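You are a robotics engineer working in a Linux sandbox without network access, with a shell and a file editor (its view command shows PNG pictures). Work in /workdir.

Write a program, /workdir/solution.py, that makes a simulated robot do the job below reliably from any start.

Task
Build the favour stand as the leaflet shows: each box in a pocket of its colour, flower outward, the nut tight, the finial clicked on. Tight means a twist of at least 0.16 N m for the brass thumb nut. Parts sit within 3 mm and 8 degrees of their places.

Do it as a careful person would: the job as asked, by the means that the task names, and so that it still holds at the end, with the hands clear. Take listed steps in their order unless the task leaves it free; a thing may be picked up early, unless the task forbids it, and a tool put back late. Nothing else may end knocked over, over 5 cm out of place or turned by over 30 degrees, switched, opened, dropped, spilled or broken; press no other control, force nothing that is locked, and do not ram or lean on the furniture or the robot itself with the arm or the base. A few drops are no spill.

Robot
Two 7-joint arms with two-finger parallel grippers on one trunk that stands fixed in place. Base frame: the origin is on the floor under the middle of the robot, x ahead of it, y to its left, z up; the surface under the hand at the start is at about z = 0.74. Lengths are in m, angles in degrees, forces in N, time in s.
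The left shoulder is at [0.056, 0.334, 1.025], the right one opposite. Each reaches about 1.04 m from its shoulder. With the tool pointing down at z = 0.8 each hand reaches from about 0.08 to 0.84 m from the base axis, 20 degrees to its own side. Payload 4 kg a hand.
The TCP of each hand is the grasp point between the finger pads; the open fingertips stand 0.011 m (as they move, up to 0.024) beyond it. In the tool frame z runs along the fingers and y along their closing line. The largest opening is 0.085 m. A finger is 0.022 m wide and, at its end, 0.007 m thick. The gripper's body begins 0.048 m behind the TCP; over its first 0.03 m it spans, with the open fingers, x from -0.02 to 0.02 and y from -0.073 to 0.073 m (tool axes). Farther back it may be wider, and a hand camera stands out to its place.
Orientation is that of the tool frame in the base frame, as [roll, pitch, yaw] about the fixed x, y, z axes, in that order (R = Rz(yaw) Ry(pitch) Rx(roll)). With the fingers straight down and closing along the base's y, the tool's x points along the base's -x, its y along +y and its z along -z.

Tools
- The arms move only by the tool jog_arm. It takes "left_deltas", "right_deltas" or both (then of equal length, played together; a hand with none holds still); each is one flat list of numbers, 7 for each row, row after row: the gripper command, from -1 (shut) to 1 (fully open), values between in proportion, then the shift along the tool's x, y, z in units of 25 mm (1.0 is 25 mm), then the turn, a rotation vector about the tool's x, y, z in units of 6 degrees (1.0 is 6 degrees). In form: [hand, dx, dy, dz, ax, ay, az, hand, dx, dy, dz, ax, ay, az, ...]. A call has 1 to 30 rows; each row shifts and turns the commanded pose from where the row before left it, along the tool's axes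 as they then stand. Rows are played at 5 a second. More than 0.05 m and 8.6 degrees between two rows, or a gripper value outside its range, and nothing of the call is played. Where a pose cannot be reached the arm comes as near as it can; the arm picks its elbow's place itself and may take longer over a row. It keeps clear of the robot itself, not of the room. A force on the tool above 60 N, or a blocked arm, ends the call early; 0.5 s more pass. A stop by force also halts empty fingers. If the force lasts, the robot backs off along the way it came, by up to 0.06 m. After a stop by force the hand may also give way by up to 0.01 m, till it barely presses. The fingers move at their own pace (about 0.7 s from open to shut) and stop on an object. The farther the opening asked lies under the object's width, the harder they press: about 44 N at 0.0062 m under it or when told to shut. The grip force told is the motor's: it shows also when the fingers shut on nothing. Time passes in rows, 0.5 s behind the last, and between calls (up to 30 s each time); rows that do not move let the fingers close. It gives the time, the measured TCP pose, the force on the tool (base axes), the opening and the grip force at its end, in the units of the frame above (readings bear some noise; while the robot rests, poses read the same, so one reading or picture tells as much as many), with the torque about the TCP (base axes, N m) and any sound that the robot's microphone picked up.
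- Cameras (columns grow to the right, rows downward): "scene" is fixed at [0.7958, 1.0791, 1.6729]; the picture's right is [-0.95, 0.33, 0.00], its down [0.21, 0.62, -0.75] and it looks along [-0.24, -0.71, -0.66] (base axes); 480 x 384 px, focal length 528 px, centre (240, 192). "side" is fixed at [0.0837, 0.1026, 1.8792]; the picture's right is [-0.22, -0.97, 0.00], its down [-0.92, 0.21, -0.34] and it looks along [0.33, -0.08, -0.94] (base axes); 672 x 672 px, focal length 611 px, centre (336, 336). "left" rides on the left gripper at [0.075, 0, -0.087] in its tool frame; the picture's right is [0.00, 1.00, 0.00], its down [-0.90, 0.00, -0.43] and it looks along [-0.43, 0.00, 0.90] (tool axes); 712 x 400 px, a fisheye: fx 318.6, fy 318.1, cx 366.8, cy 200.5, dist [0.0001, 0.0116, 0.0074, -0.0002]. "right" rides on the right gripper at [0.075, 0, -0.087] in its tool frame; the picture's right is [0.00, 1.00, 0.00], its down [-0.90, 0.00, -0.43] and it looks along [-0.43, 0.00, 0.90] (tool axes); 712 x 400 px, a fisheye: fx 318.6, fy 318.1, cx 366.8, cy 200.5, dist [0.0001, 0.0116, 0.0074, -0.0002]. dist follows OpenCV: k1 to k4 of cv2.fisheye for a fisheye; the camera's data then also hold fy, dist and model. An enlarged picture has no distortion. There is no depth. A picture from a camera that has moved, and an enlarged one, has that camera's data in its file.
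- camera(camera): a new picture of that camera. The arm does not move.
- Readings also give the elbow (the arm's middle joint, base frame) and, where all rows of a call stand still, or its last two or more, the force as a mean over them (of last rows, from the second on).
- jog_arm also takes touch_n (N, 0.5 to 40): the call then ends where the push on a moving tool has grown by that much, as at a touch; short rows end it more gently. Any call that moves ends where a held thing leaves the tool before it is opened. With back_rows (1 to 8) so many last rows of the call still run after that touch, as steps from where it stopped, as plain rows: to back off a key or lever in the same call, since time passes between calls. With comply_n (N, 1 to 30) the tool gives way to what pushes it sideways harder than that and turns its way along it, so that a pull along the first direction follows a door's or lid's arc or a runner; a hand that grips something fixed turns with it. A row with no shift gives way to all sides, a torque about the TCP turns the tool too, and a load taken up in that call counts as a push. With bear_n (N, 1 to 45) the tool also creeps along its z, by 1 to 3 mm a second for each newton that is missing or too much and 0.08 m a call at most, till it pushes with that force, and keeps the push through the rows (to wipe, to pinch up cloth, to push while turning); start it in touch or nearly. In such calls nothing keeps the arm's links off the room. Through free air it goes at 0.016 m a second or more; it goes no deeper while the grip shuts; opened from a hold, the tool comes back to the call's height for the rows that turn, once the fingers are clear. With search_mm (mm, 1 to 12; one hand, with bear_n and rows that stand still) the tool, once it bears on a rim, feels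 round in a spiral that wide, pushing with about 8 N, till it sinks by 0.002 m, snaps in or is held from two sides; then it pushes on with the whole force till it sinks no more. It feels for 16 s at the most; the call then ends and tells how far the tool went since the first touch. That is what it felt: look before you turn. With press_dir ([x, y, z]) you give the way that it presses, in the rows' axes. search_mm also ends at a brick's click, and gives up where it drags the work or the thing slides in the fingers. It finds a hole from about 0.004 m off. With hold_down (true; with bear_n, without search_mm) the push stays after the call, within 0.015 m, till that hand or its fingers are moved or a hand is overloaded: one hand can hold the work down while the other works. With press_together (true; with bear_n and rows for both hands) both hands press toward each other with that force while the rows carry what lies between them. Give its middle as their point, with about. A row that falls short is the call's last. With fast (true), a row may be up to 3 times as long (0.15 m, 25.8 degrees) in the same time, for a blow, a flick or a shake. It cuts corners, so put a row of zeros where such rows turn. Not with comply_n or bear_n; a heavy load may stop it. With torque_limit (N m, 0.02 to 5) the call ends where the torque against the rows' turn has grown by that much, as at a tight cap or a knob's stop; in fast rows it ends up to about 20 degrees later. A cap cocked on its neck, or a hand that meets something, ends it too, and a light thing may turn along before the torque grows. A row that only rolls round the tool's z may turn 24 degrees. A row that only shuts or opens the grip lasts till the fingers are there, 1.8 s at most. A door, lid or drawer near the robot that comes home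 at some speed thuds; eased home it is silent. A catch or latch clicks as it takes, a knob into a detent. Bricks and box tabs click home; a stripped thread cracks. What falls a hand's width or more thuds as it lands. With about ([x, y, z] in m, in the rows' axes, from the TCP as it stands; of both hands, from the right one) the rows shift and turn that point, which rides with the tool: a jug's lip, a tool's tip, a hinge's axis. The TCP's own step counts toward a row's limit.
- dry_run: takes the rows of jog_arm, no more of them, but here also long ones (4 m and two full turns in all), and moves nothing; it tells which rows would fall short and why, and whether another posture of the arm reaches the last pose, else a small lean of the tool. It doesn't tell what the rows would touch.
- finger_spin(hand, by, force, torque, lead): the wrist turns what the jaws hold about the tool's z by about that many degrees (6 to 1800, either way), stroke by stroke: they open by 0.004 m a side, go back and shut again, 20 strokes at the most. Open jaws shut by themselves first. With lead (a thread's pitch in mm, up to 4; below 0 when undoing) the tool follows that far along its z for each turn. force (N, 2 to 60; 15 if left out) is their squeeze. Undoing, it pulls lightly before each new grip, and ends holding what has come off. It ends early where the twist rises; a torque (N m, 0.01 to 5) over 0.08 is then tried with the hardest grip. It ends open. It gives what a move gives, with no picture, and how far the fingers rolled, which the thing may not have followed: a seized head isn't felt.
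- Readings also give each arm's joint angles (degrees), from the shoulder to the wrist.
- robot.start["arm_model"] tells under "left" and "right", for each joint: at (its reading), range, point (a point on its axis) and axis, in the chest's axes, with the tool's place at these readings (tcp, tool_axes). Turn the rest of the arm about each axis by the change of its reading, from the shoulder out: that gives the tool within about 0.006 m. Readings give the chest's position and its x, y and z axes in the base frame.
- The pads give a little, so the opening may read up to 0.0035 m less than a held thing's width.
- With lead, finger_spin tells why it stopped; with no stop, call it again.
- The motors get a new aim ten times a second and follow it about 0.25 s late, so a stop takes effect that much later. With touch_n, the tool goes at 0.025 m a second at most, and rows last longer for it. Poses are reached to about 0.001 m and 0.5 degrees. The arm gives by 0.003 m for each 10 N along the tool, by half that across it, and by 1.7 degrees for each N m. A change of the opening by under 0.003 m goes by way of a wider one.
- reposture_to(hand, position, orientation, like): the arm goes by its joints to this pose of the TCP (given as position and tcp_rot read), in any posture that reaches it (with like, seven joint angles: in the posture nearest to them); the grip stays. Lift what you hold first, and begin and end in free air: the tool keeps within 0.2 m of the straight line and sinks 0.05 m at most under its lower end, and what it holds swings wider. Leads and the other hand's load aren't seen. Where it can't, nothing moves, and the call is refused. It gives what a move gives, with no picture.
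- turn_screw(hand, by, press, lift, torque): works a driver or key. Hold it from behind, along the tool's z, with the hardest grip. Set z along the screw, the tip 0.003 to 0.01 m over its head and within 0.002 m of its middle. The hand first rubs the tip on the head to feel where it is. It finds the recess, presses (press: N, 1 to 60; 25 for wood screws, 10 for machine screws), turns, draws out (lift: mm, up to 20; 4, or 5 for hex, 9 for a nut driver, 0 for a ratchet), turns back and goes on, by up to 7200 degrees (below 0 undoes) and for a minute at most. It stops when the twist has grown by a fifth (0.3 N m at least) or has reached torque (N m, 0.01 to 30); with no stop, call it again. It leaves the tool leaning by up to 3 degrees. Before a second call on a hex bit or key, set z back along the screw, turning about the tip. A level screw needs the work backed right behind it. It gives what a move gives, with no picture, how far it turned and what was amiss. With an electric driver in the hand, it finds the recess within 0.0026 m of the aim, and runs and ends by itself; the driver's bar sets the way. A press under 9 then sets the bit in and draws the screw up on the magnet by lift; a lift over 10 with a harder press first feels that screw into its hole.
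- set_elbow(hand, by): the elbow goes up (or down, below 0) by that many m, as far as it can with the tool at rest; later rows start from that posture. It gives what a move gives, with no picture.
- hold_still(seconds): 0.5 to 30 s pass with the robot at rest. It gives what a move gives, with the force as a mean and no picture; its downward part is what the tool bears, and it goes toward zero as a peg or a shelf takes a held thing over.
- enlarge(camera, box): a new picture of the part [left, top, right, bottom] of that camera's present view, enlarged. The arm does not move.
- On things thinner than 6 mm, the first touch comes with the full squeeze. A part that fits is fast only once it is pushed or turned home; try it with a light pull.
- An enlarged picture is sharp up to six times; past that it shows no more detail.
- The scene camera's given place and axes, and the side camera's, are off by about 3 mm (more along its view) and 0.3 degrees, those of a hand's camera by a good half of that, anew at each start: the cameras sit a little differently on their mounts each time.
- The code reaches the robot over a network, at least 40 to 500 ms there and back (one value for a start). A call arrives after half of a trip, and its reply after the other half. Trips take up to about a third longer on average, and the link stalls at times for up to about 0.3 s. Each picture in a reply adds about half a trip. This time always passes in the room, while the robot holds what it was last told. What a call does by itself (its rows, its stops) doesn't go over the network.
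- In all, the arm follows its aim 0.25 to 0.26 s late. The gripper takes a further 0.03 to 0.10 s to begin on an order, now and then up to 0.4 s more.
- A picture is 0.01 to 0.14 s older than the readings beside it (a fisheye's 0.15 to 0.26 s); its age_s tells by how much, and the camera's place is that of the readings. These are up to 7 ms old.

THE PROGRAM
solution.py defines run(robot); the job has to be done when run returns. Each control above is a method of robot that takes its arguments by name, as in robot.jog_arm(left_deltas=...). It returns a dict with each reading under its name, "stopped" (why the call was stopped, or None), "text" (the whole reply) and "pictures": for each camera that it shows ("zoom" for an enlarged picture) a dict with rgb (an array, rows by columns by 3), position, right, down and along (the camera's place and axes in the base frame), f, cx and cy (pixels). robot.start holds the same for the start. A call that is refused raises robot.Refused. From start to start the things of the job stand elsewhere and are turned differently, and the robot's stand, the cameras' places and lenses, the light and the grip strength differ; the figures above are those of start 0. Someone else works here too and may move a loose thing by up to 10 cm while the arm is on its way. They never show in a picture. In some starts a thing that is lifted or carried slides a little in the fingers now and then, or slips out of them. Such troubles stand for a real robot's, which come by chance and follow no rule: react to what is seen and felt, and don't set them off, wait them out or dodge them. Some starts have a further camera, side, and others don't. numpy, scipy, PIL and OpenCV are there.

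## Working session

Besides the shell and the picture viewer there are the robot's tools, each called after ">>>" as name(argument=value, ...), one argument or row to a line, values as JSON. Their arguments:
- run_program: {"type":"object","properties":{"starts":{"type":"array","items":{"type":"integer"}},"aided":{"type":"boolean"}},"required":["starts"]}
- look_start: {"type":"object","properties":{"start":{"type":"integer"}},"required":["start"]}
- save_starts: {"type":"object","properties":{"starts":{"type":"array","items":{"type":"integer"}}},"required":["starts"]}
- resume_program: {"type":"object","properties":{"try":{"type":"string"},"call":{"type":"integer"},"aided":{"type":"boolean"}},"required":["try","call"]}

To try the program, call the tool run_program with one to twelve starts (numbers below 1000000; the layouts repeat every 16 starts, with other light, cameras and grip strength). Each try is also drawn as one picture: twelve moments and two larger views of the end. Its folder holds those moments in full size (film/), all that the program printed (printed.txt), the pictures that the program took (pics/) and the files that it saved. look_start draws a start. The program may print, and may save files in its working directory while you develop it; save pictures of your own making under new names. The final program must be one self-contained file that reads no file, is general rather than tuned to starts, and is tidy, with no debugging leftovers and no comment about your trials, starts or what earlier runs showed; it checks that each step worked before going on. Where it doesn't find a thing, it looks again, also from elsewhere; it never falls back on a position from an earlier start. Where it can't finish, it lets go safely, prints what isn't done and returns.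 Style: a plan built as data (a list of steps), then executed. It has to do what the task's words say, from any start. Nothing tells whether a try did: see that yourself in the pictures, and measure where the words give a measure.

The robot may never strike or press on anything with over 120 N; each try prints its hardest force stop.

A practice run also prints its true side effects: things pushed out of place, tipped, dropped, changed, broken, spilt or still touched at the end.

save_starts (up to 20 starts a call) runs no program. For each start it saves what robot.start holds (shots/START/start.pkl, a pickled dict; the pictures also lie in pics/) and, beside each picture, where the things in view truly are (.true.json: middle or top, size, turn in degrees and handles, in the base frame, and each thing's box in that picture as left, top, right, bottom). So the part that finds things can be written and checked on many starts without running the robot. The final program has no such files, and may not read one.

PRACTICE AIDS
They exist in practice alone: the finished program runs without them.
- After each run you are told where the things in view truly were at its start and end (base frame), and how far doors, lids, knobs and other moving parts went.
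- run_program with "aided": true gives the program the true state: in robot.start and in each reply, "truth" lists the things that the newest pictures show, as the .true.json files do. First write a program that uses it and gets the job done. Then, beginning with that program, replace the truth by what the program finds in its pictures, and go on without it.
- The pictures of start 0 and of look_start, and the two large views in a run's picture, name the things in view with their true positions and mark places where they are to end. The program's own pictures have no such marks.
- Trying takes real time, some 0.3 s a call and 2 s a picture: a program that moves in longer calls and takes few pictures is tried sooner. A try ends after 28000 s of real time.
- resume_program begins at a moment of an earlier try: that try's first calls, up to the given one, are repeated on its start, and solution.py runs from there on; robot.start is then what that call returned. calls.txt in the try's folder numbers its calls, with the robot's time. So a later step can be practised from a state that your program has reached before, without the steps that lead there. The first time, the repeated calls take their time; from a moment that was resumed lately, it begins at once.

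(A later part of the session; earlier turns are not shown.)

```bash
cd /workdir && cat src/30_vision.py
```

```text
# ---------------------------------------------------------------------------- pictures

TABLE_TOP, BOARD_TOP = 0.74, 0.748
BOARD_HALF = np.array([0.158, 0.44])

# How much a pixel has each colour, from its brightness and its red and blue relative to white.
COLOURS = {
    "blue": lambda light, red, blue: ramp(blue - 0.5 * red.clip(min=0), 0.04, 0.21),
    "mint": lambda light, red, blue: ramp(-red - blue.clip(min=0), 0.02, 0.16),
    "pink": lambda light, red, blue: ramp(np.minimum(red + blue, 1.3 * red), 0.08, 0.3),
    "board": lambda light, red, blue: ramp(-blue, 0.04, 0.12),
    "wood": lambda light, red, blue: ramp(-blue, 0.18, 0.29),
    "brass": lambda light, red, blue: ramp(-blue, 0.35, 0.8),
    "dark": lambda light, red, blue: -2 * light,
}


class Camera:
    """What has been learnt about a hand camera."""

    def __init__(self):
        self.mount = np.eye(4)   # its true pose in its given pose
        self.white = np.zeros(2)


class View:
    """A picture, with the parts of the robot that stand in its way."""

    def __init__(self, picture, camera, screen):
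        self.picture, self.camera, self.screen = picture, camera, screen
        u, _, v = np.linalg.svd(np.column_stack([picture[a] for a in ("right", "down", "along")]))
        self.given = frame(picture["position"], u @ v)
        self.tone = np.log(cv2.GaussianBlur(picture["rgb"].astype(np.float32), (0, 0), 0.6) + 8)
        self.tint = cv2.GaussianBlur(self.tone[..., ::2] - self.tone[..., 1:2], (0, 0), 0.6)
        self.size = np.array(self.tone.shape[1::-1])
        self.masks = {}

    @property
    def pose(self):
        return self.given @ self.camera.mount

    @property
    def eye(self):
        return self.pose[:3, 3]

    def pixel_size(self, point):
        return norm(point - self.eye) / self.picture["f"]

    def project(self, points):
        picture, pose = self.picture, self.pose
        local = (points - pose[:3, 3]) @ pose[:3, :3]
        if picture.get("model") == "fisheye":
            radius = np.hypot(local[..., 0], local[..., 1]) + 1e-9
            off_axis = np.arctan2(radius, local[..., 2])
            bent = off_axis * np.polyval([*picture["dist"][::-1], 1], off_axis ** 2)
            scale = np.where(off_axis < 1.08, bent, 9) / radius
        else:
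            scale = 1 / np.maximum(local[..., 2], 1e-4)
        focal = np.array([picture["f"], picture.get("fy", picture["f"])])
        return local[..., :2] * scale[..., None] * focal + [picture["cx"] - 0.5, picture["cy"] - 0.5]

    def mask(self, colour):
        if colour not in self.masks:
            red, blue = np.moveaxis(self.tint - self.camera.white, -1, 0)
            red = np.where(self.tone[..., 0] > 5.43, red.clip(min=0), red)  # where it is clipped
            self.masks[colour] = COLOURS[colour](self.tone[..., 1], red, blue).astype(np.float32)
        return self.masks[colour]

    def sees(self, points, solids=()):
        """Which points are in the picture, and neither behind the robot nor behind the solids."""
        pixels, eye = self.project(points), self.eye
        seen = np.all((pixels > 2) & (pixels < self.size - 3), axis=-1)
        middle = points.mean(0)
        ray, spread = unit(middle - eye), norm(points - middle, axis=1).max() + 0.003
        for solid in (*self.screen, *solids):
            offset = solid.centre - eye
            if offset @ offset - (offset @ ray) ** 2 < (solid.radius + spread) ** 2:
                seen &= ~solid.hides(eye, points, 0.0012)
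        return seen

    def paint(self, solids, grow):
        """A picture that is 1 where the solids are, grown by so many pixels."""
        image = np.zeros(self.tone.shape[:2], np.uint8)
        for solid in solids:
            pixels = self.project(solid.corners if solid.radius < 0.04 else solid.skin(0.03))
            pixels = pixels[np.all(abs(pixels - self.size / 2) < self.size, axis=1)]
            if len(pixels):
                cv2.fillConvexPoly(image, cv2.convexHull(pixels.round().astype(np.int32)), 1)
        return cv2.dilate(image, np.ones((2 * grow + 1,) * 2, np.uint8))

    @property
    def clear(self):
        """A picture that is 1 where the room is seen."""
        if "clear" not in self.masks:
            rows, columns = np.indices(self.tone.shape[:2])
            lit = np.hypot(columns - self.picture["cx"], rows - self.picture["cy"])
            free = (lit < 1.1 * self.picture["f"]) & (self.paint(self.screen, 2) == 0)
            self.masks["clear"] = free.astype(np.float32)
        return self.masks["clear"]


def sample(image, pixels):
    """The image at an array (rows, columns, 2) of pixel positions; 0 outside."""
    return cv2.remap(image, pixels.astype(np.float32), None, cv2.INTER_LINEAR)


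def grid(xs, ys, z):
    return np.stack(np.broadcast_arrays(xs[:, None], ys[None, :], z), axis=-1)


def balance_white(views):
    """Sets a camera's white from the table: the commonest tint there that is not far from grey."""
    points = grid(np.arange(0.3, 0.9, 0.005), np.arange(-0.55, 0.55, 0.005), TABLE_TOP)
    bins, counts = np.arange(-0.3025, 0.3, 0.005), 0.01
    for view in views:
        pixels = view.project(points)
        tone = sample(view.tone, pixels)
        usable = (sample(view.clear, pixels) > 0.99) & (tone.min(-1) > 4.4) & (tone.max(-1) < 5.55)
        counts += np.histogram2d(*sample(view.tint, pixels)[usable].T, (bins, bins))[0]
        view.masks.clear()
    tints = grid(bins[1:], bins[1:], 0)[..., :2] - 0.0025
    likely = cv2.GaussianBlur(counts, (0, 0), 3) * np.exp(-0.5 * (norm(tints, axis=2) / 0.1) ** 2)
    views[0].camera.white = tints[np.unravel_index(likely.argmax(), likely.shape)]


# ---------------------------------------------------------------------------- fitting models

STEP = -np.arange(-4, 5) * np.exp(-np.arange(-4, 5) ** 2 / 8)
STEP /= STEP[STEP > 0].sum()

# For each point of a model's edges: the normal, how far along it the picture has that edge,
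# how distinct it is there, and the size of a pixel.
Matches = namedtuple("Matches", "points normals offsets contrast pixel")


def match_edges(thing, view, solids, reach):
    """Looks for the edges of a thing within reach of where they should be."""
    eye, rotation = view.eye, thing.pose[:3, :3]
    edges = thing.kind.edges(apply(inv(thing.pose), eye))
    colours = np.concatenate([[group.colour] * len(group.points) for group in edges])
    points, tangents, outward = (np.vstack([group[i] for group in edges]) @ rotation.T
                                 for i in (1, 2, 3))
    points += thing.pose[:3, 3]
    seen = view.sees(points, solids)
    if seen.sum() < 4:
        return None
    colours, points = colours[seen], points[seen]
    normals = unit(np.cross(tangents[seen], points - eye))
    normals *= np.sign(np.sum(normals * outward[seen], axis=1))[:, None]
    pixel = view.pixel_size(thing.middle)
    reach = max(reach, 2 * pixel)
    offsets = np.arange(-16, 17) * max(reach / 8, 0.5 * pixel)
    start = view.project(points)
    rate = (view.project(points + 1e-4 * normals) - start) / 1e-4
    pixels = start[:, None] + offsets[:, None] * rate[:, None]

    def steps(profiles):
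        return np.lib.stride_tricks.sliding_window_view(profiles, len(STEP), axis=1) @ STEP

    profiles = np.zeros(pixels.shape[:2])
    for colour in set(colours):
        profiles[colours == colour] = sample(view.mask(colour), pixels[colours == colour])
    change = norm(steps(sample(view.tone, pixels)), axis=2)
    strength = np.tanh(steps(profiles).clip(min=0)) + 0.5 * change / (change + 0.3)
    offsets, rows = offsets[4:-4], np.arange(len(points))
    best = np.argmax((strength * np.exp(-0.5 * (offsets / reach) ** 2))[:, 1:-1], axis=1) + 1
    before, peak, after = (strength[rows, best + i] for i in (-1, 0, 1))
    between = np.clip((after - before) / np.maximum(4 * peak - 2 * before - 2 * after, 1e-6), -1, 1)
    return Matches(points, normals, offsets[best] + between * (offsets[1] - offsets[0]), peak,
                   np.full(len(points), pixel))


def slopes(matches, axes):
    """How the edge points move along their normals with a small twist in the given axes."""
    normals = matches.normals @ axes[:3, :3]
    return np.hstack([normals, np.cross(apply(inv(axes), matches.points), normals)])


def weights(matches, reach):
    noise = np.hypot(0.8 * matches.pixel, 0.0002)
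    misfit = matches.offsets / np.maximum(noise, reach / 2.5)
    return ramp(matches.contrast, 0.1, 0.7) / (1 + misfit ** 2) ** 2 / noise ** 2


def support(matches):
    """The share of the edge points that the pictures confirm, weighted by how well they show."""
    close = abs(matches.offsets) < np.hypot(1.2 * matches.pixel, 0.0007)
    return np.average(close * ramp(matches.contrast, 0.15, 0.45), weights=1 / matches.pixel)


def stiffness(shifts, turns):
    return 1 / np.array([*shifts, *np.radians(turns)]) ** 2


# The rigid motion that was found, how well the pictures then agree, and from how many edge points.
Fit = namedtuple("Fit", "motion support count")
COARSE, FINE = (0.008, 0.005, 0.003, 0.002, 0.001), (0.003, 0.002, 0.001, 0.0006)


def fit(things, views, others, axes, shifts, turns, reaches=COARSE):
    """Moves things, as one body, till their edges lie on those in the pictures.

    shifts and turns tell how far off the things are expected to be, along and about the axes.
    """
    prior = np.append(stiffness(shifts, turns), 1 / 0.3 ** 2)
    step, motion, matches = np.zeros(7), np.eye(4), None
    solids = [solid for thing in others for solid in thing.solids]
    for reach in (*reaches, reaches[-1]):
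        moved = [Thing(thing.kind, motion @ thing.pose, thing.built) for thing in things]
        bodies = [(thing, solid) for thing in moved for solid in thing.solids]
        screens = [solid for thing in moved for solid in thing.screen]
        found = []
        for thing in moved:
            hiding = solids + screens + [solid for other, solid in bodies if other is not thing]
            found += filter(None, (match_edges(thing, view, hiding, reach) for view in views))
        if not found:
            return Fit(np.eye(4), 0.0, 0)
        matches = Matches(*map(np.concatenate, zip(*found)))
        # The last unknown is how many pixels all edges seem to lie outside their true places.
        jacobian = np.column_stack([slopes(matches, axes), matches.pixel])
        matches = matches._replace(offsets=matches.offsets - step[6] * matches.pixel)
        for scale in (2.5, 1):
            weighted = jacobian.T * weights(matches, reach * scale)
            change = np.linalg.solve(weighted @ jacobian + np.diag(prior),
                                     weighted @ matches.offsets - prior * step)
            matches = matches._replace(offsets=matches.offsets - jacobian @ change)
            step += change
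        motion = axes @ twist(step) @ inv(axes)
    return Fit(motion, support(matches), len(matches.points))


def calibrate(base, views):
    """Finds the base and the true mounts of the cameras together, from views all round it."""
    cameras = list({view.camera: None for view in views})
    prior = np.concatenate([stiffness([0.01, 0.01, 0.0005], [0.05, 0.05, 5])]
                           + [stiffness([0.0015] * 3, [0.15] * 3)] * len(cameras))
    axes, mounts, step = base.pose, [camera.mount for camera in cameras], np.zeros(len(prior))
    for reach in (0.005, 0.003, *FINE):
        normal, gradient = np.diag(prior), -prior * step
        for view in views:
            matches = match_edges(base, view, base.screen, reach)
            if matches:
                jacobian = np.zeros((len(matches.points), len(prior)))
                first = 6 + 6 * cameras.index(view.camera)
                jacobian[:, :6] = slopes(matches, axes)
                jacobian[:, first:first + 6] = -slopes(matches, view.pose)
                weighted = jacobian.T * weights(matches, reach)
                normal += weighted @ jacobian
                gradient += weighted @ matches.offsets
        step += np.linalg.solve(normal, gradient)
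        base.pose = axes @ twist(step)
        for camera, mount, own in zip(cameras, mounts, step[6:].reshape(-1, 6)):
            camera.mount = mount @ twist(own)
```

```bash
cd /workdir && cat src/35_finding.py
```

```text
# ---------------------------------------------------------------------------- finding things

CELL = 0.004
XS, YS = np.arange(0.12, 1.0, CELL), np.arange(-0.9, 0.8, CELL)
LEAFLET_LEAN = 0.555  # how far the leaflet leans back for its height


def patches_of(things, colour):
    return [solid.at(thing.pose) for thing in things for own, solid in thing.kind.patches if own == colour]


def evidence(view, colour, known):
    """For each pixel: how much it has the colour (-1 to 1), and whether it counts at all.

    Pixels that known things explain, or may hide, do not count.
    """
    alike = patches_of(known, colour)
    tall = [solid for thing in known if not isinstance(thing.kind, Plate) for solid in thing.solids]
    mask = view.mask(colour)
    counts = view.clear * (1 - view.paint(alike, 2)) * (1 - view.paint(tall, 1) * (mask < 0.5))
    return np.dstack([(2 * mask - 1) * counts, counts]).astype(np.float32)


def plan_view(views, images, z):
    """The evidence of all views together, on a level plane."""
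    points = grid(XS, YS, z)
    total = sum(sample(image, view.project(points)) for view, image in zip(views, images))
    return total[..., 0] / (total[..., 1] + 0.5)


def stencil(polygons, radius):
    """Polygons drawn around the middle of a square of cells."""
    middle = int(radius / CELL) + 1
    image = np.zeros((2 * middle + 1,) * 2, np.float32)
    for corners in polygons:
        cells = np.round((corners[:, 1::-1] / CELL + middle) * 16).astype(np.int32)
        cv2.fillConvexPoly(image, cv2.convexHull(cells), 1.0, shift=4)
    return image


def best_place(responses):
    """The position and yaw at which a dict of plan views, one for each yaw, is highest."""
    yaw = max(responses, key=lambda key: responses[key].max())
    row, column = np.unravel_index(responses[yaw].argmax(), responses[yaw].shape)
    return shift(XS[row], YS[column]) @ turn("z", yaw)


def correlate(image, kernel):
    return cv2.filter2D(image, -1, kernel, borderType=cv2.BORDER_CONSTANT)


def find_board(views):
    """The middle of the board: a pale wooden rectangle with white all round it."""
    seen = plan_view(views, [evidence(view, "board", []) for view in views], BOARD_TOP)
    inner, edge, outer = (stencil([block(*np.outer(BOARD_HALF + grow, (-1, 1)), (0, 1)).corners], 0.48)
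                          for grow in (-0.025, 0, 0.025))
    return best_place({0: correlate(seen, 2 * edge - inner - outer)})[:3, 3]


def find_leaflet(views, board):
    """The pose of the leaflet's lower edge: the leaning plane on which the views' print agrees."""
    prints = []
    for view in views:
        light = view.tone[..., 1]
        detail = cv2.GaussianBlur(light, (0, 0), 1.5) - cv2.GaussianBlur(light, (0, 0), 5)
        prints.append(np.tanh(12 * detail) * cv2.erode(view.clear, np.ones((15, 15))))
    agreement = 0
    for height in np.arange(0.03, 0.2, 0.008):
        points = grid(XS + LEAFLET_LEAN * height, YS, TABLE_TOP + height)
        seen = np.array([sample(image, view.project(points)) for view, image in zip(views, prints)])
        agreement += seen.sum(0) ** 2 - (seen ** 2).sum(0)
    agreement *= (XS > board[0] + BOARD_HALF[0])[:, None] & (abs(YS - board[1]) < 0.66)
    edge = block((-0.002, 0.002), (-0.21, 0.21), (0, 1))
    return best_place({yaw: correlate(agreement, stencil([edge.at(turn("z", yaw)).corners], 0.22))
                       for yaw in range(-40, 41, 2)})


def refit(thing, views, others, shifts, turns, reaches=COARSE):
    """A copy of the thing, fitted to the views, and how well they support it."""
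    result = fit([thing], views, others, frame(thing.middle), shifts, turns, reaches)
    return Thing(thing.kind, result.motion @ thing.pose, thing.built), result.support * (result.count >= 10)


def find_plate(kind, views, known, heights):
    images = {colour: [evidence(view, colour, known) for view in views] for colour, _ in kind.patches}
    found = []
    for z in heights:
        seen = {colour: plan_view(views, images[colour], z + kind.floor) + 1 for colour in images}
        responses = dict.fromkeys(range(0, 90, 5), 0)
        for yaw, colour in itertools.product(responses, seen):
            pockets = stencil([solid.at(turn("z", yaw)).corners
                               for own, solid in kind.patches if own == colour], 0.13)
            responses[yaw] += correlate(seen[colour], pockets - cv2.blur(pockets, (9, 9)))
        guess = Thing(kind, shift(z=z) @ best_place(responses))
        tilt = 0.05 if kind is BASE else 6
        found.append(refit(guess, views, known, (0.006, 0.006, tilt / 1000 + 0.0005), (tilt, tilt, 5)))
    plate, agreed = max(found, key=lambda pair: pair[1])
    return plate if agreed > (0.3 if kind is BASE else 0.65) else None


def leans(kind, tumbled):
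    """The ways a kind may lean: as it rests, or any way at all."""
    sides = yaws(360 if kind.is_round else 45)
    anyhow = [turn("y", lean) @ side for lean in (30, 60, 90, 120, 150) for side in sides]
    return anyhow if tumbled else kind.rests


def guesses(kinds, centre, views, images, tumbled):
    """For each kind and lean, the pose near a point whose silhouettes cover the most of the colour."""
    span = np.arange(-0.016, 0.017, 0.002)
    places = centre + np.array(list(itertools.product(span, span, 1.5 * span)))
    windows = []
    for view, image in zip(views, images):
        middle, pixel = view.project(centre), view.pixel_size(centre)
        half = int(0.08 / pixel)
        window = sample(image, middle + np.indices((2 * half + 1,) * 2).T - half)
        if window[half - 10:half + 11, half - 10:half + 11, 1].mean() > 0.4:
            windows.append((pixel, view, window[..., 0].copy(), view.project(places) - middle + half))
    windows = sorted(windows, key=lambda entry: entry[0])[:6]

    def best_cover(kind, attitude):
        cover, attitude = np.zeros(len(places), np.float32), attitude @ frame(-kind.middle)
        for pixel, view, window, spots in windows:
            reach = int(1.3 * kind.radius / pixel) + 1
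            shape = np.zeros((2 * reach + 1,) * 2, np.float32)
            for solid in kind.solids:
                corners = view.project(np.vstack([centre, centre + apply(attitude, solid.corners)]))
                corners = np.round((corners[1:] - corners[0] + reach) * 16).astype(np.int32)
                cv2.fillConvexPoly(shape, cv2.convexHull(corners), 1.0, shift=4)
            response = cv2.matchTemplate(window, shape, cv2.TM_CCORR)
            cover += sample(response, spots[None] - reach)[0] * pixel
        return cover.max(), Thing(kind, frame(places[cover.argmax()]) @ attitude)

    scored = [max((best_cover(kind, yaw @ lean)
                   for yaw in yaws(360 if kind.is_round and lean[2, 2] > 0.99 else 15)), key=itemgetter(0))
              for kind in kinds for lean in leans(kind, tumbled)]
    return [thing for cover, thing in sorted(scored, key=itemgetter(0), reverse=True) if cover > 0]


def colour_share(thing, views, others):
    """How much of what is seen of a thing has its colour; None if too little is seen."""
    solids = [solid for other in others for solid in other.solids]
    shares = []
    for view in views:
        solid = thing.kind.solids[-1].at(thing.pose)
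        points = solid.centre + 0.7 * outline("", solid, view.eye).outward
        points = points[view.sees(points, solids)]
        if len(points):
            shares += list(sample(view.mask(thing.kind.colour), view.project(points)[None])[0])
    return np.mean(shares) if len(shares) >= 10 else None


def face_flower(box, views, others):
    """Turns a box's pose about if the views show its flower on the other slope."""
    solids = [solid for other in others for solid in other.solids]
    score = 0
    for sign, face in ((1, box.pose @ Box.flower), (-1, box.pose @ turn("z", 180) @ Box.flower)):
        points = apply(face, np.vstack([circle(0.004, 0.002, 8), circle(0.014, 0, 8)]))
        for view in views:
            facing = unit(view.eye - face[:3, 3]) @ face[:3, 2]
            if facing > 0.15 and view.sees(points[:8], solids).all():
                colours = norm(sample(view.tint, view.project(points)[None])[0] - view.camera.white, axis=1)
                paleness = 1 - colours[:8].mean() / np.median(colours[8:])
                score += sign * np.clip(paleness - 0.3, -0.3, 0.3) * (facing / view.pixel_size(face[:3, 3])) ** 2
    if score < 0:
        box.pose = box.pose @ turn("z", 180)
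    return score >= 0


def settle(thing, agreed, views, others):
    """The thing laid flat on the table or the board, if the views agree as well with that."""
    kind, up = thing.kind, thing.pose[2, :3]
    ups = [(flip @ yaw)[:3, :3] @ rest[2, :3]
           for rest, flip, yaw in itertools.product(kind.rests[:2], kind.flips, kind.turns)]
    resting = min(ups, key=lambda other: angle(up, other))
    level = Rotation.align_vectors([0, 0, 1], thing.pose[:3, :3] @ resting)[0].as_matrix()
    pose = frame(thing.middle, level @ thing.pose[:3, :3]) @ frame(-kind.middle)
    lowest = apply(pose, kind.skin)[:, 2].min()
    top = min((TABLE_TOP, BOARD_TOP), key=lambda z: abs(z - lowest))
    if angle(up, resting) < 20 and abs(top - lowest) < 0.005:
        flat = refit(Thing(kind, shift(z=top - lowest) @ pose), views, others,
                     (0.004, 0.004, 0.0002), (0.05, 0.05, 8), FINE)
        if flat[1] > agreed - 0.04:
            return flat
    return thing, agreed


def find_in_hand(thing, tool, view, others):
    """A copy of a held thing, which may have slid between the pads, and how well the view supports it."""
    pads = tool @ shift(z=0.012)
    # Its edges cannot be made out in front of its own colour.
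    for patch in patches_of(others, thing.kind.colour):
        view.screen.append(Solid(view.eye + 0.05 * (patch.corners - view.eye) / norm(patch.centre - view.eye)))

    def fitted(pose, shifts, pitch, reaches):
        guess = Thing(thing.kind, pose)
        result = fit([guess], [view], [], pads, (shifts, 0.001, shifts), (1, pitch, 2), reaches)
        return Thing(thing.kind, result.motion @ pose), result.support

    seen, agreed = fitted(thing.pose, 0.0015, 3, COARSE[1:])
    if agreed < (0.75 if isinstance(thing.kind, Box) else 0.88):
        slides = itertools.product((0, -0.007, 0.007), (0, -0.007, 0.007), (0, -6, 6, -13, 13, -24, 24))
        slid = max((fitted(pads @ shift(x, 0, z) @ turn("y", pitch) @ inv(pads) @ thing.pose,
                           0.002, 4, COARSE[1:]) for x, z, pitch in slides), key=itemgetter(1))
        if slid[1] > agreed + 0.08:
            seen, agreed = slid
    if isinstance(thing.kind, Box):
        face_flower(seen, [view], [])
        return seen, agreed
    return fitted(seen.pose, 0.004, 12, (0.002, 0.001, 0.0005, 0.0003))


def identify(kinds, centre, views, images, known):
    """The loose thing of one of the kinds that lies at a point, and how sure that is."""
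    best, agreed, merit = None, 0, 0
    for tumbled in (False, True):
        for guess in guesses(kinds, centre, views, images, tumbled)[:4]:
            thing, score = refit(guess, views, known, [0.006] * 3, [15] * 3)
            upright = abs(thing.pose[2, 2]) > 0.94
            if score + 0.04 * upright > merit:
                best, agreed, merit = thing, score, score + 0.04 * upright
        if best is None or agreed > 0.85:
            break
    if best is None or (colour_share(best, views, known) or 0) < 0.45:
        return None, 0
    return settle(best, agreed, views, known)


def find_loose(wanted, views, known, area):
    """Looks for parts of one colour; wanted tells how many of each kind are to be found."""
    colour, found = next(iter(wanted)).colour, []
    heights = np.array([0.748, 0.76, 0.775, 0.79, 0.81, 0.835, 0.86, 0.885, 0.91, 0.935])
    images = [evidence(view, colour, known) for view in views]
    votes = np.dstack([cv2.GaussianBlur(plan_view(views, images, z), (0, 0), 1.8) for z in heights])
    peaks = np.argwhere((votes == maximum_filter(votes, (9, 9, 5))) & (votes > 0))
    rows, columns, levels = peaks[np.argsort(-votes[tuple(peaks.T)])].T
    centres = np.column_stack([XS[rows], YS[columns], heights[levels].clip(min=0.76)])
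    for centre in centres[np.min([part.distance(centres) for part in area], axis=0) <= 0][:14]:
        if any(norm(centre - thing.middle) < 0.025 for thing, _ in found):
            continue
        others = known + [thing for thing, _ in found]
        thing, agreed = identify(list(wanted), centre, views, images, others)
        if agreed > 0.6 and all(norm(thing.middle - other.middle) > 0.018 for other in others):
            found.append((thing, agreed))
            images = [evidence(view, colour, others + [thing]) for view in views]
    found.sort(key=lambda pair: -pair[1])
    return [thing for kind, count in wanted.items()
            for thing in [thing for thing, _ in found if thing.kind is kind][:count]]


def find_parts(views, known, area):
    """All loose parts of the kit that are not among the known things."""
    things = list(known)
    if not any(thing.kind is TIER for thing in things):
        things += filter(None, [find_plate(TIER, views, things, (0.745, 0.77, 0.8, 0.835, 0.87, 0.9))])
    for colour in ("brass", "blue", "mint", "pink", "wood"):
        wanted = {kind: count - sum(thing.kind is kind for thing in things)
                  for kind, count in KIT.items() if kind.colour == colour}
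        wanted = {kind: count for kind, count in wanted.items() if count}
        if wanted:
            things += find_loose(wanted, views, things, area)
    for thing in things[len(known):]:
        if isinstance(thing.kind, Box):
            face_flower(thing, views, [other for other in things if other is not thing])
    return things[len(known):]
```

```bash
cd /workdir && cat src/40_arm.py src/50_planning.py
```

```text
# ---------------------------------------------------------------------------- the arms

UPPER_ARM, FOREARM, HAND = 0.4207, 0.3144, 0.3095
LIMB_RADIUS = 0.052
JOINT_SIGNS = {"left": np.array([-1, 1, 1, 1, 1, 1, 1]), "right": np.array([1, 1, -1, 1, -1, 1, -1])}
SWIVELS = np.arange(-45, 46, 15)  # of the elbow, about the line from the shoulder to the wrist


def ball_joint(rotations):
    """Both sets of z, y, z angles that give the rotations."""
    first = np.degrees(np.column_stack([np.arctan2(rotations[:, 1, 2], rotations[:, 0, 2]),
                                        np.arccos(rotations[:, 2, 2].clip(-1, 1)),
                                        np.arctan2(rotations[:, 2, 1], -rotations[:, 2, 0])]))
    return first, first * [1, -1, 1] + [180, 0, 180]


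class Link:
    """The robot, with its latest readings."""

    def __init__(self, robot):
        self.robot, self.readings = robot, dict(robot.start)
        self.clicks = 0  # how many have been heard

    def call(self, control, **arguments):
        reply = getattr(self.robot, control)(**arguments)
        self.readings.update(reply)
        self.clicks += "snap" in str(reply.get("heard"))
        return reply


class Arm:
    def __init__(self, link, name):
        self.link, self.name, self.side = link, name, 1 if name == "left" else -1
        start, model = link.readings, link.readings["arm_model"][name]
        chest = frame(start["chest position"], np.transpose(start["chest axes"]))
        self.zero, self.limits = np.array(model["at"]), np.array(model["range"])
        self.pivots, self.axes = apply(chest, model["point"]), unit(model["axis"] @ chest[:3, :3].T)
        self.tool = chest @ frame(model["tcp"], np.transpose(model["tool_axes"]))
        self.shoulder = np.append(self.pivots[0, :2], self.pivots[1, 2])
        self.opening = min(self.read("gripper_width"), OPEN)
        self.load, self.hold = None, None  # the thing in the hand, and its pose in the tool's frame
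        self.aim = self.pose  # the commanded pose, from which rows start
        self.parked = False
        self.camera = Camera()
        self.first_view = self.view(start["pictures"][name])
        self.lens = inv(self.pose) @ self.first_view.given

    # -- state

    def read(self, name):
        return self.link.readings[f"{self.name}_{name}"]

    @property
    def pose(self):
        rotation = Rotation.from_euler("xyz", self.read("tcp_rot"), degrees=True)
        return frame(self.read("position"), rotation.as_matrix())

    @property
    def joints(self):
        return np.array(self.read("joint angles"))

    @property
    def width(self):
        return round(min(self.read("gripper_width"), OPEN), 3)

    @property
    def gripping(self):
        return self.read("gripper_force") > 2.5

    @property
    def skin(self):
        """Points on the hand and its load, in the tool's frame."""
        load = [apply(self.hold, self.load.kind.skin)] if self.load else []
        return np.vstack([hand_skin(self.width)] + load)

    @property
    def solids(self):
        """The room that it takes up."""
        pose = self.pose
        bends = [self.shoulder, self.read("elbow"), apply(pose, (0, 0, -HAND)), apply(pose, (0, 0, -0.1))]
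        ball = LIMB_RADIUS * unit(np.array([c for c in itertools.product((-1, 0, 1), repeat=3) if any(c)]))
        limbs = [Solid(np.vstack([a + ball, b + ball])) for a, b in zip(bends, bends[1:])]
        return limbs + [Solid(apply(pose, self.skin))]

    # -- kinematics

    def forward(self, joints):
        """The tool's poses and the elbow's places for rows of joint angles."""
        chain = [np.eye(4)]
        for pivot, axis, change in zip(self.pivots, self.axes, (np.array(joints) - self.zero).T):
            step = np.tile(np.eye(4), (len(change), 1, 1))
            step[:, :3, :3] = Rotation.from_rotvec(np.outer(change, axis), degrees=True).as_matrix()
            step[:, :3, 3] = pivot - step[:, :3, :3] @ pivot
            chain.append(chain[-1] @ step)
        return chain[-1] @ self.tool, (chain[3] @ [*self.pivots[3], 1])[:, :3]

    def postures(self, pose):
        """Joint angles that about reach a pose, with their elbows and how awkward they are."""
        span = apply(pose, (0, 0, -HAND)) - self.shoulder
        length, along = norm(span), unit(span)
        if not 0.26 < length < 0.726:
            return None
        up = unit([0, 0, 1] - along[2] * along)
        ahead = (UPPER_ARM ** 2 + length ** 2 - FOREARM ** 2) / (2 * length)
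        swivels = np.radians(SWIVELS)[:, None]
        out = np.cos(swivels) * up + np.sin(swivels) * np.cross(up, along) * self.side
        elbows = ahead * along + np.sqrt(UPPER_ARM ** 2 - ahead ** 2) * out
        upper, lower = unit(elbows), unit(span - elbows)
        hinge = unit(np.cross(upper, lower))
        upper_axes, lower_axes = (np.stack([np.cross(hinge, limb), hinge, limb], axis=2)
                                  for limb in (upper, lower))
        bend = np.full((len(SWIVELS), 1), angle(upper[0], lower[0]))
        wrists = ball_joint(lower_axes.transpose(0, 2, 1) @ pose[:3, :3] * [-1, -1, 1])
        joints = np.vstack([np.hstack([shoulder, bend, wrist])
                            for shoulder in ball_joint(upper_axes) for wrist in wrists])
        joints = ((joints + 180) % 360 - 180) * JOINT_SIGNS[self.name]
        slack = np.minimum(joints - self.limits[:, 0], self.limits[:, 1] - joints)
        cost = (np.tile(SWIVELS, 4) / 20) ** 2 + 6 * ramp(length, 0.68, 0.726) ** 2
        cost += 8 * (ramp(-slack, -18, -4) ** 2).sum(1) + 10 * ramp(-abs(joints[:, 5]), -30, -10) ** 2
        cost += 3 * ramp(abs(joints[:, [2, 4]]), 80, 140).sum(1)
        cost[(slack.min(1) < 4) | (abs(joints[:, 5]) < 10)] = np.inf
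        return joints, np.tile(elbows, (4, 1)) + self.shoulder, cost

    def exact(self, joints, pose):
        """The joint angles next to the given ones that reach the pose exactly."""
        for _ in range(4):
            poses = self.forward(joints + np.vstack([np.zeros(7), np.eye(7) * 0.1]))[0]
            errors = np.array([[*(pose[:3, 3] - near[:3, 3]) * 200, *rotation_between(near, pose)]
                               for near in poses])
            slope = (errors[0] - errors[1:]) / 0.1
            joints = joints + slope @ np.linalg.solve(slope.T @ slope + 1e-3 * np.eye(6), errors[0])
        return joints.clip(self.limits[:, 0] + 1, self.limits[:, 1] - 1)

    def limbs(self, poses, elbows):
        """The middles of balls of LIMB_RADIUS that fill the arm."""
        wrists, palms = (np.broadcast_to(poses[..., :3, 3] - back * poses[..., :3, 2], elbows.shape)
                         for back in (HAND, 0.17))
        return np.concatenate([np.linspace(0.6 * self.shoulder + 0.4 * elbows, elbows, 6, axis=1),
                               np.linspace(elbows, wrists, 7, axis=1),
                               np.linspace(wrists, palms, 5, axis=1)], axis=1)

    # -- motion

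    def act(self, control, aim=None, **arguments):
        """Runs a control that should end at the aim, and notices if the load has gone."""
        self.parked = False
        reply = self.link.call(control, **arguments)
        arrived = aim is not None and not reply["stopped"] and norm((aim - self.pose)[:3, 3]) < 0.003
        self.aim = aim if arrived else self.pose
        if self.load:
            self.load.pose = self.pose @ self.hold
            if not self.gripping:
                name, self.load = self.load.kind.name, None
                raise Surprise(f"the {name} has left the fingers")
        return reply

    def jog(self, rows, **guard):
        """Plays rows of a shift and a turn in the tool's axes; gives the last reply."""
        command = float(np.clip(2 * self.opening / OPEN - 1, -1, 1))
        for first in range(0, len(rows), 30):
            aim, deltas = self.aim, []
            for row in np.array(rows[first:first + 30], float):
                aim = aim @ twist([*row[:3], *np.radians(row[3:])])
                deltas += [command, *(row / [0.025, 0.025, 0.025, 6, 6, 6]).tolist()]
            reply = self.act("jog_arm", None if "bear_n" in guard else aim,
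                             **{f"{self.name}_deltas": deltas}, **guard)
            if reply["stopped"]:
                break
        return reply

    def glide(self, pose, slow=0.0, **guard):
        """Moves in a straight line, over the last part of it slowly; gives the last reply."""
        start = self.aim
        move, spin = pose[:3, 3] - start[:3, 3], rotation_between(start, pose)
        length = max(norm(move), 1e-6)
        slow = min(slow, length)
        quick = int(np.ceil(max((length - slow) / 0.02, norm(spin) / 5 * (slow < length))))
        shares = np.append(np.linspace(0, 1 - slow / length, quick + 1),
                           np.linspace(1 - slow / length, 1, int(np.ceil(slow / 0.002)) + 1)[1:])
        rows = []
        for done, more in zip(shares, np.diff(shares)):
            axes = start[:3, :3] @ Rotation.from_rotvec(spin * done, degrees=True).as_matrix()
            rows.append([*(move @ axes) * more, *spin * more])
        return self.jog(rows + [np.zeros(6)], **guard)

    def feel_in(self, force):
        """Bears down with the load and feels round for the way in."""
        self.jog(np.zeros((4, 6)), bear_n=force, search_mm=3, press_dir=(-self.pose[2, :3]).tolist())

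    def grip(self, opening):
        self.opening = opening
        self.jog(np.zeros((1, 6)))

    def torque(self):
        """The torque on the tool about the upright, as a mean."""
        return np.mean([self.act("hold_still", self.aim, seconds=0.5)[f"{self.name}_ft_torque"][2] for _ in range(2)])

    def swing(self, joints, pose=None):
        """Goes straight in joint space, in parts that the robot is sure to accept."""
        path = np.linspace(self.joints, joints, 9)
        poses = self.forward(path)[0]
        places = poses[:, :3, 3]
        bulge = norm(places - np.linspace(places[0], places[-1], 9), axis=1).max()
        if bulge > 0.12 or places[:, 2].min() < places[[0, -1], 2].min() - 0.03:
            self.swing(path[4])
            self.swing(joints, pose)
            return
        pose = poses[-1] if pose is None else pose
        orientation = Rotation.from_matrix(pose[:3, :3]).as_euler("xyz", degrees=True)
        try:
            stopped = self.act("reposture_to", pose, hand=self.name, position=pose[:3, 3].tolist(),
                               orientation=orientation.tolist(), like=joints.tolist())["stopped"]
        except self.link.robot.Refused:
            if abs(joints - self.joints).max() > 40:
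                self.swing(path[4])
                self.swing(joints, pose)
                return
            stopped = any(self.glide(on)["stopped"] for on in (*poses[1:-1], pose))
        if stopped or norm(self.pose[:3, 3] - pose[:3, 3]) > 0.01:
            raise Surprise(f"the {self.name} arm was stopped on its way")

    # -- pictures

    def view(self, picture):
        gap = self.width + 0.005 * bool(self.load)  # the pads do not hide the sides that they touch
        return View(picture, self.camera, [solid.at(self.pose) for solid in fingers(gap)])

    def look(self, centre=None, radius=None):
        """A new picture: the whole view, or enlarged round a point."""
        if centre is None:
            return self.view(self.link.call("camera", camera=self.name)["pictures"][self.name])
        wide = self.first_view
        seen_at_first = apply(wide.pose @ inv(self.pose @ self.lens), centre)
        half = min(radius / wide.pixel_size(seen_at_first), wide.size[1] / 2 - 1)
        middle = wide.project(seen_at_first).clip(half, wide.size - half)
        box = np.append(middle - half, middle + half).clip(0, np.tile(wide.size, 2)).tolist()
        return self.view(self.link.call("enlarge", camera=self.name, box=box)["pictures"]["zoom"])


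# ---------------------------------------------------------------------------- planning

BACK_OFF = shift(z=-0.06)  # along the tool, before a grasp and after letting go
Reach = namedtuple("Reach", "cost pose joints")


def gaps(points, solids, within=0.04):
    """For sets of points (sets, points, 3): how far each set keeps from each solid, up to a limit."""
    middles = (points.min(1) + points.max(1)) / 2
    radii = norm(points - middles[:, None], axis=2).max(1)
    found = np.full((len(points), len(solids)), within)
    for index, solid in enumerate(solids):
        near = solid.distance(middles) < radii + within
        if near.any():
            found[near, index] = solid.distance(points[near]).min(1).clip(max=within)
    return found


def placed(poses, points):
    return points @ poses[:, :3, :3].transpose(0, 2, 1) + poses[:, None, :3, 3]


def crowding(room, least, ample):
    """The cost of having only so much room to each solid."""
    return np.where(room.min(1) < least, np.inf, 10 * (ramp(-room, -ample, -least) ** 2).sum(1))


def reach(arm, poses, opening, solids, near=None):
    """The best posture in which to arrive at the first pose and glide through the others."""
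    options = [arm.postures(pose) for pose in poses]
    if not all(options):
        return None
    joints, elbows, costs = map(np.array, zip(*options))
    cost = np.where(abs(joints - joints[0]).max(axis=(0, 2)) < 50, costs.max(0), np.inf)
    if cost.min() == np.inf:
        return None
    cost += crowding(gaps(placed(np.array(poses), hand_skin(opening)), solids), 0.0015, 0.012).max()
    if cost.min() == np.inf:
        return None
    limbs = np.hstack([arm.limbs(pose, own[:len(SWIVELS)]) for pose, own in zip(poses, elbows)])
    cost += np.tile(crowding(gaps(limbs, solids, 0.12) - LIMB_RADIUS, 0.012, 0.06), 4)
    cost += abs(joints[0] - (arm.joints if near is None else near)).max(1) / 60
    best = cost.argmin()
    return Reach(cost[best], poses[0], joints[0, best]) if cost[best] < np.inf else None


def cheapest(options):
    return min(filter(None, options), key=lambda option: option.cost, default=None)


def detours(arm, goal):
    """Postures above the way from the present one to the goal."""
    anchors = np.linspace(arm.joints, goal, 3)
    for anchor, pose in zip(anchors, arm.forward(anchors)[0]):
        homeward = unit((arm.shoulder - pose[:3, 3]) * [1, 1, 0])
        for rise, pull in itertools.product((0.05, 0.12, 0.2), (0, 0.07, 0.18)):
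            above = frame(homeward * pull + [0, 0, rise]) @ pose
            options = arm.postures(above)
            if options and options[2].min() < np.inf:
                joints, _, cost = options
                yield joints[np.argmin(cost + abs(joints - anchor).max(1) / 10)]


def route(arm, goal, solids):
    """Postures through which the arm gets to the goal with room to spare; the goal comes last."""
    skin, stops = arm.skin, [arm.joints, goal, *detours(arm, goal)]

    def room_along(path):
        poses, elbows = arm.forward(path)
        hand = gaps(placed(poses, skin), solids).min(1)
        limbs = gaps(arm.limbs(poses, elbows), solids, 0.1).min(1) - LIMB_RADIUS
        return poses[:, :3, 3], np.minimum(hand, limbs)

    ends, room_at_ends = room_along(stops[:2])

    @lru_cache(maxsize=None)
    def is_free(a, b, margin):
        sweep = abs(stops[a] - stops[b]) @ [1, 1, 0.7, 0.7, 0.4, 0.4, 0.15]
        places, room = room_along(np.linspace(stops[a], stops[b], int(sweep / 2) + 3))
        eased = room_at_ends - 0.4 * abs(room_at_ends) + 0.15 * norm(places[:, None] - ends, axis=2)
        return np.all(room >= np.minimum(margin, eased.min(1)))

    def seconds(way):
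        return sum(1 + abs(stops[a] - stops[b]).max() / 20 for a, b in zip(way, way[1:]))

    ways = sorted(((0, *between, 1) for count in range(3)
                   for between in itertools.permutations(range(2, len(stops)), count)), key=seconds)
    for margin, way in itertools.product((0.025, 0.01), ways):
        legs = list(zip(way, way[1:]))
        if all(is_free(a, b, margin) for a, b in [legs[0], legs[-1], *legs[1:-1]]):
            return [stops[index] for index in way[1:]]
    raise Surprise(f"the {arm.name} arm has no free way")


# A pick turns the thing's frame by a symmetry, then grasps it with the fingers opened so far.
Pick = namedtuple("Pick", "cost arm thing symmetry grasp opening reach")
Place = namedtuple("Place", "cost target reach")


def plan_pick(arm, thing, grasp, solids):
    kind, options = thing.kind, []
    for flip, yaw in itertools.product(kind.flips, kind.turns):
        tool = thing.pose @ flip @ yaw @ grasp.pose
        if tool[2, 2] > -0.3:
            continue
        for spare, cost in ((0.016, 0), (0.008, 5)):
            opening = round(grasp.width + spare, 3)
            way = reach(arm, [tool @ BACK_OFF, tool, shift(z=0.06) @ tool], opening, solids)
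            if way:
                options.append(Pick(way.cost + cost + grasp.cost, arm, thing, flip @ yaw, grasp, opening, way))
                if way.cost < 5:
                    break
    return cheapest(options)


def plan_lay(arm, hold, width, target, solids):
    """A way to lay a held part on the board; the last bit of it is left to touch."""
    return plan_place(arm, hold, width, [shift(z=0.004) @ target], 0.055, solids)


def plan_place(arm, hold, width, targets, rise, solids):
    """The best of the targets on which to set down, from rise above it, a part held like this."""
    options = []
    for target in targets:
        tool = target @ inv(hold)
        if tool[2, 2] < -0.3:
            poses = [shift(z=rise) @ tool, tool, shift(z=rise / 2) @ tool, tool @ BACK_OFF]
            way = reach(arm, poses, round(width + 0.01, 3), solids)
            options.append(way and Place(way.cost, target, way))
    return cheapest(options)
```

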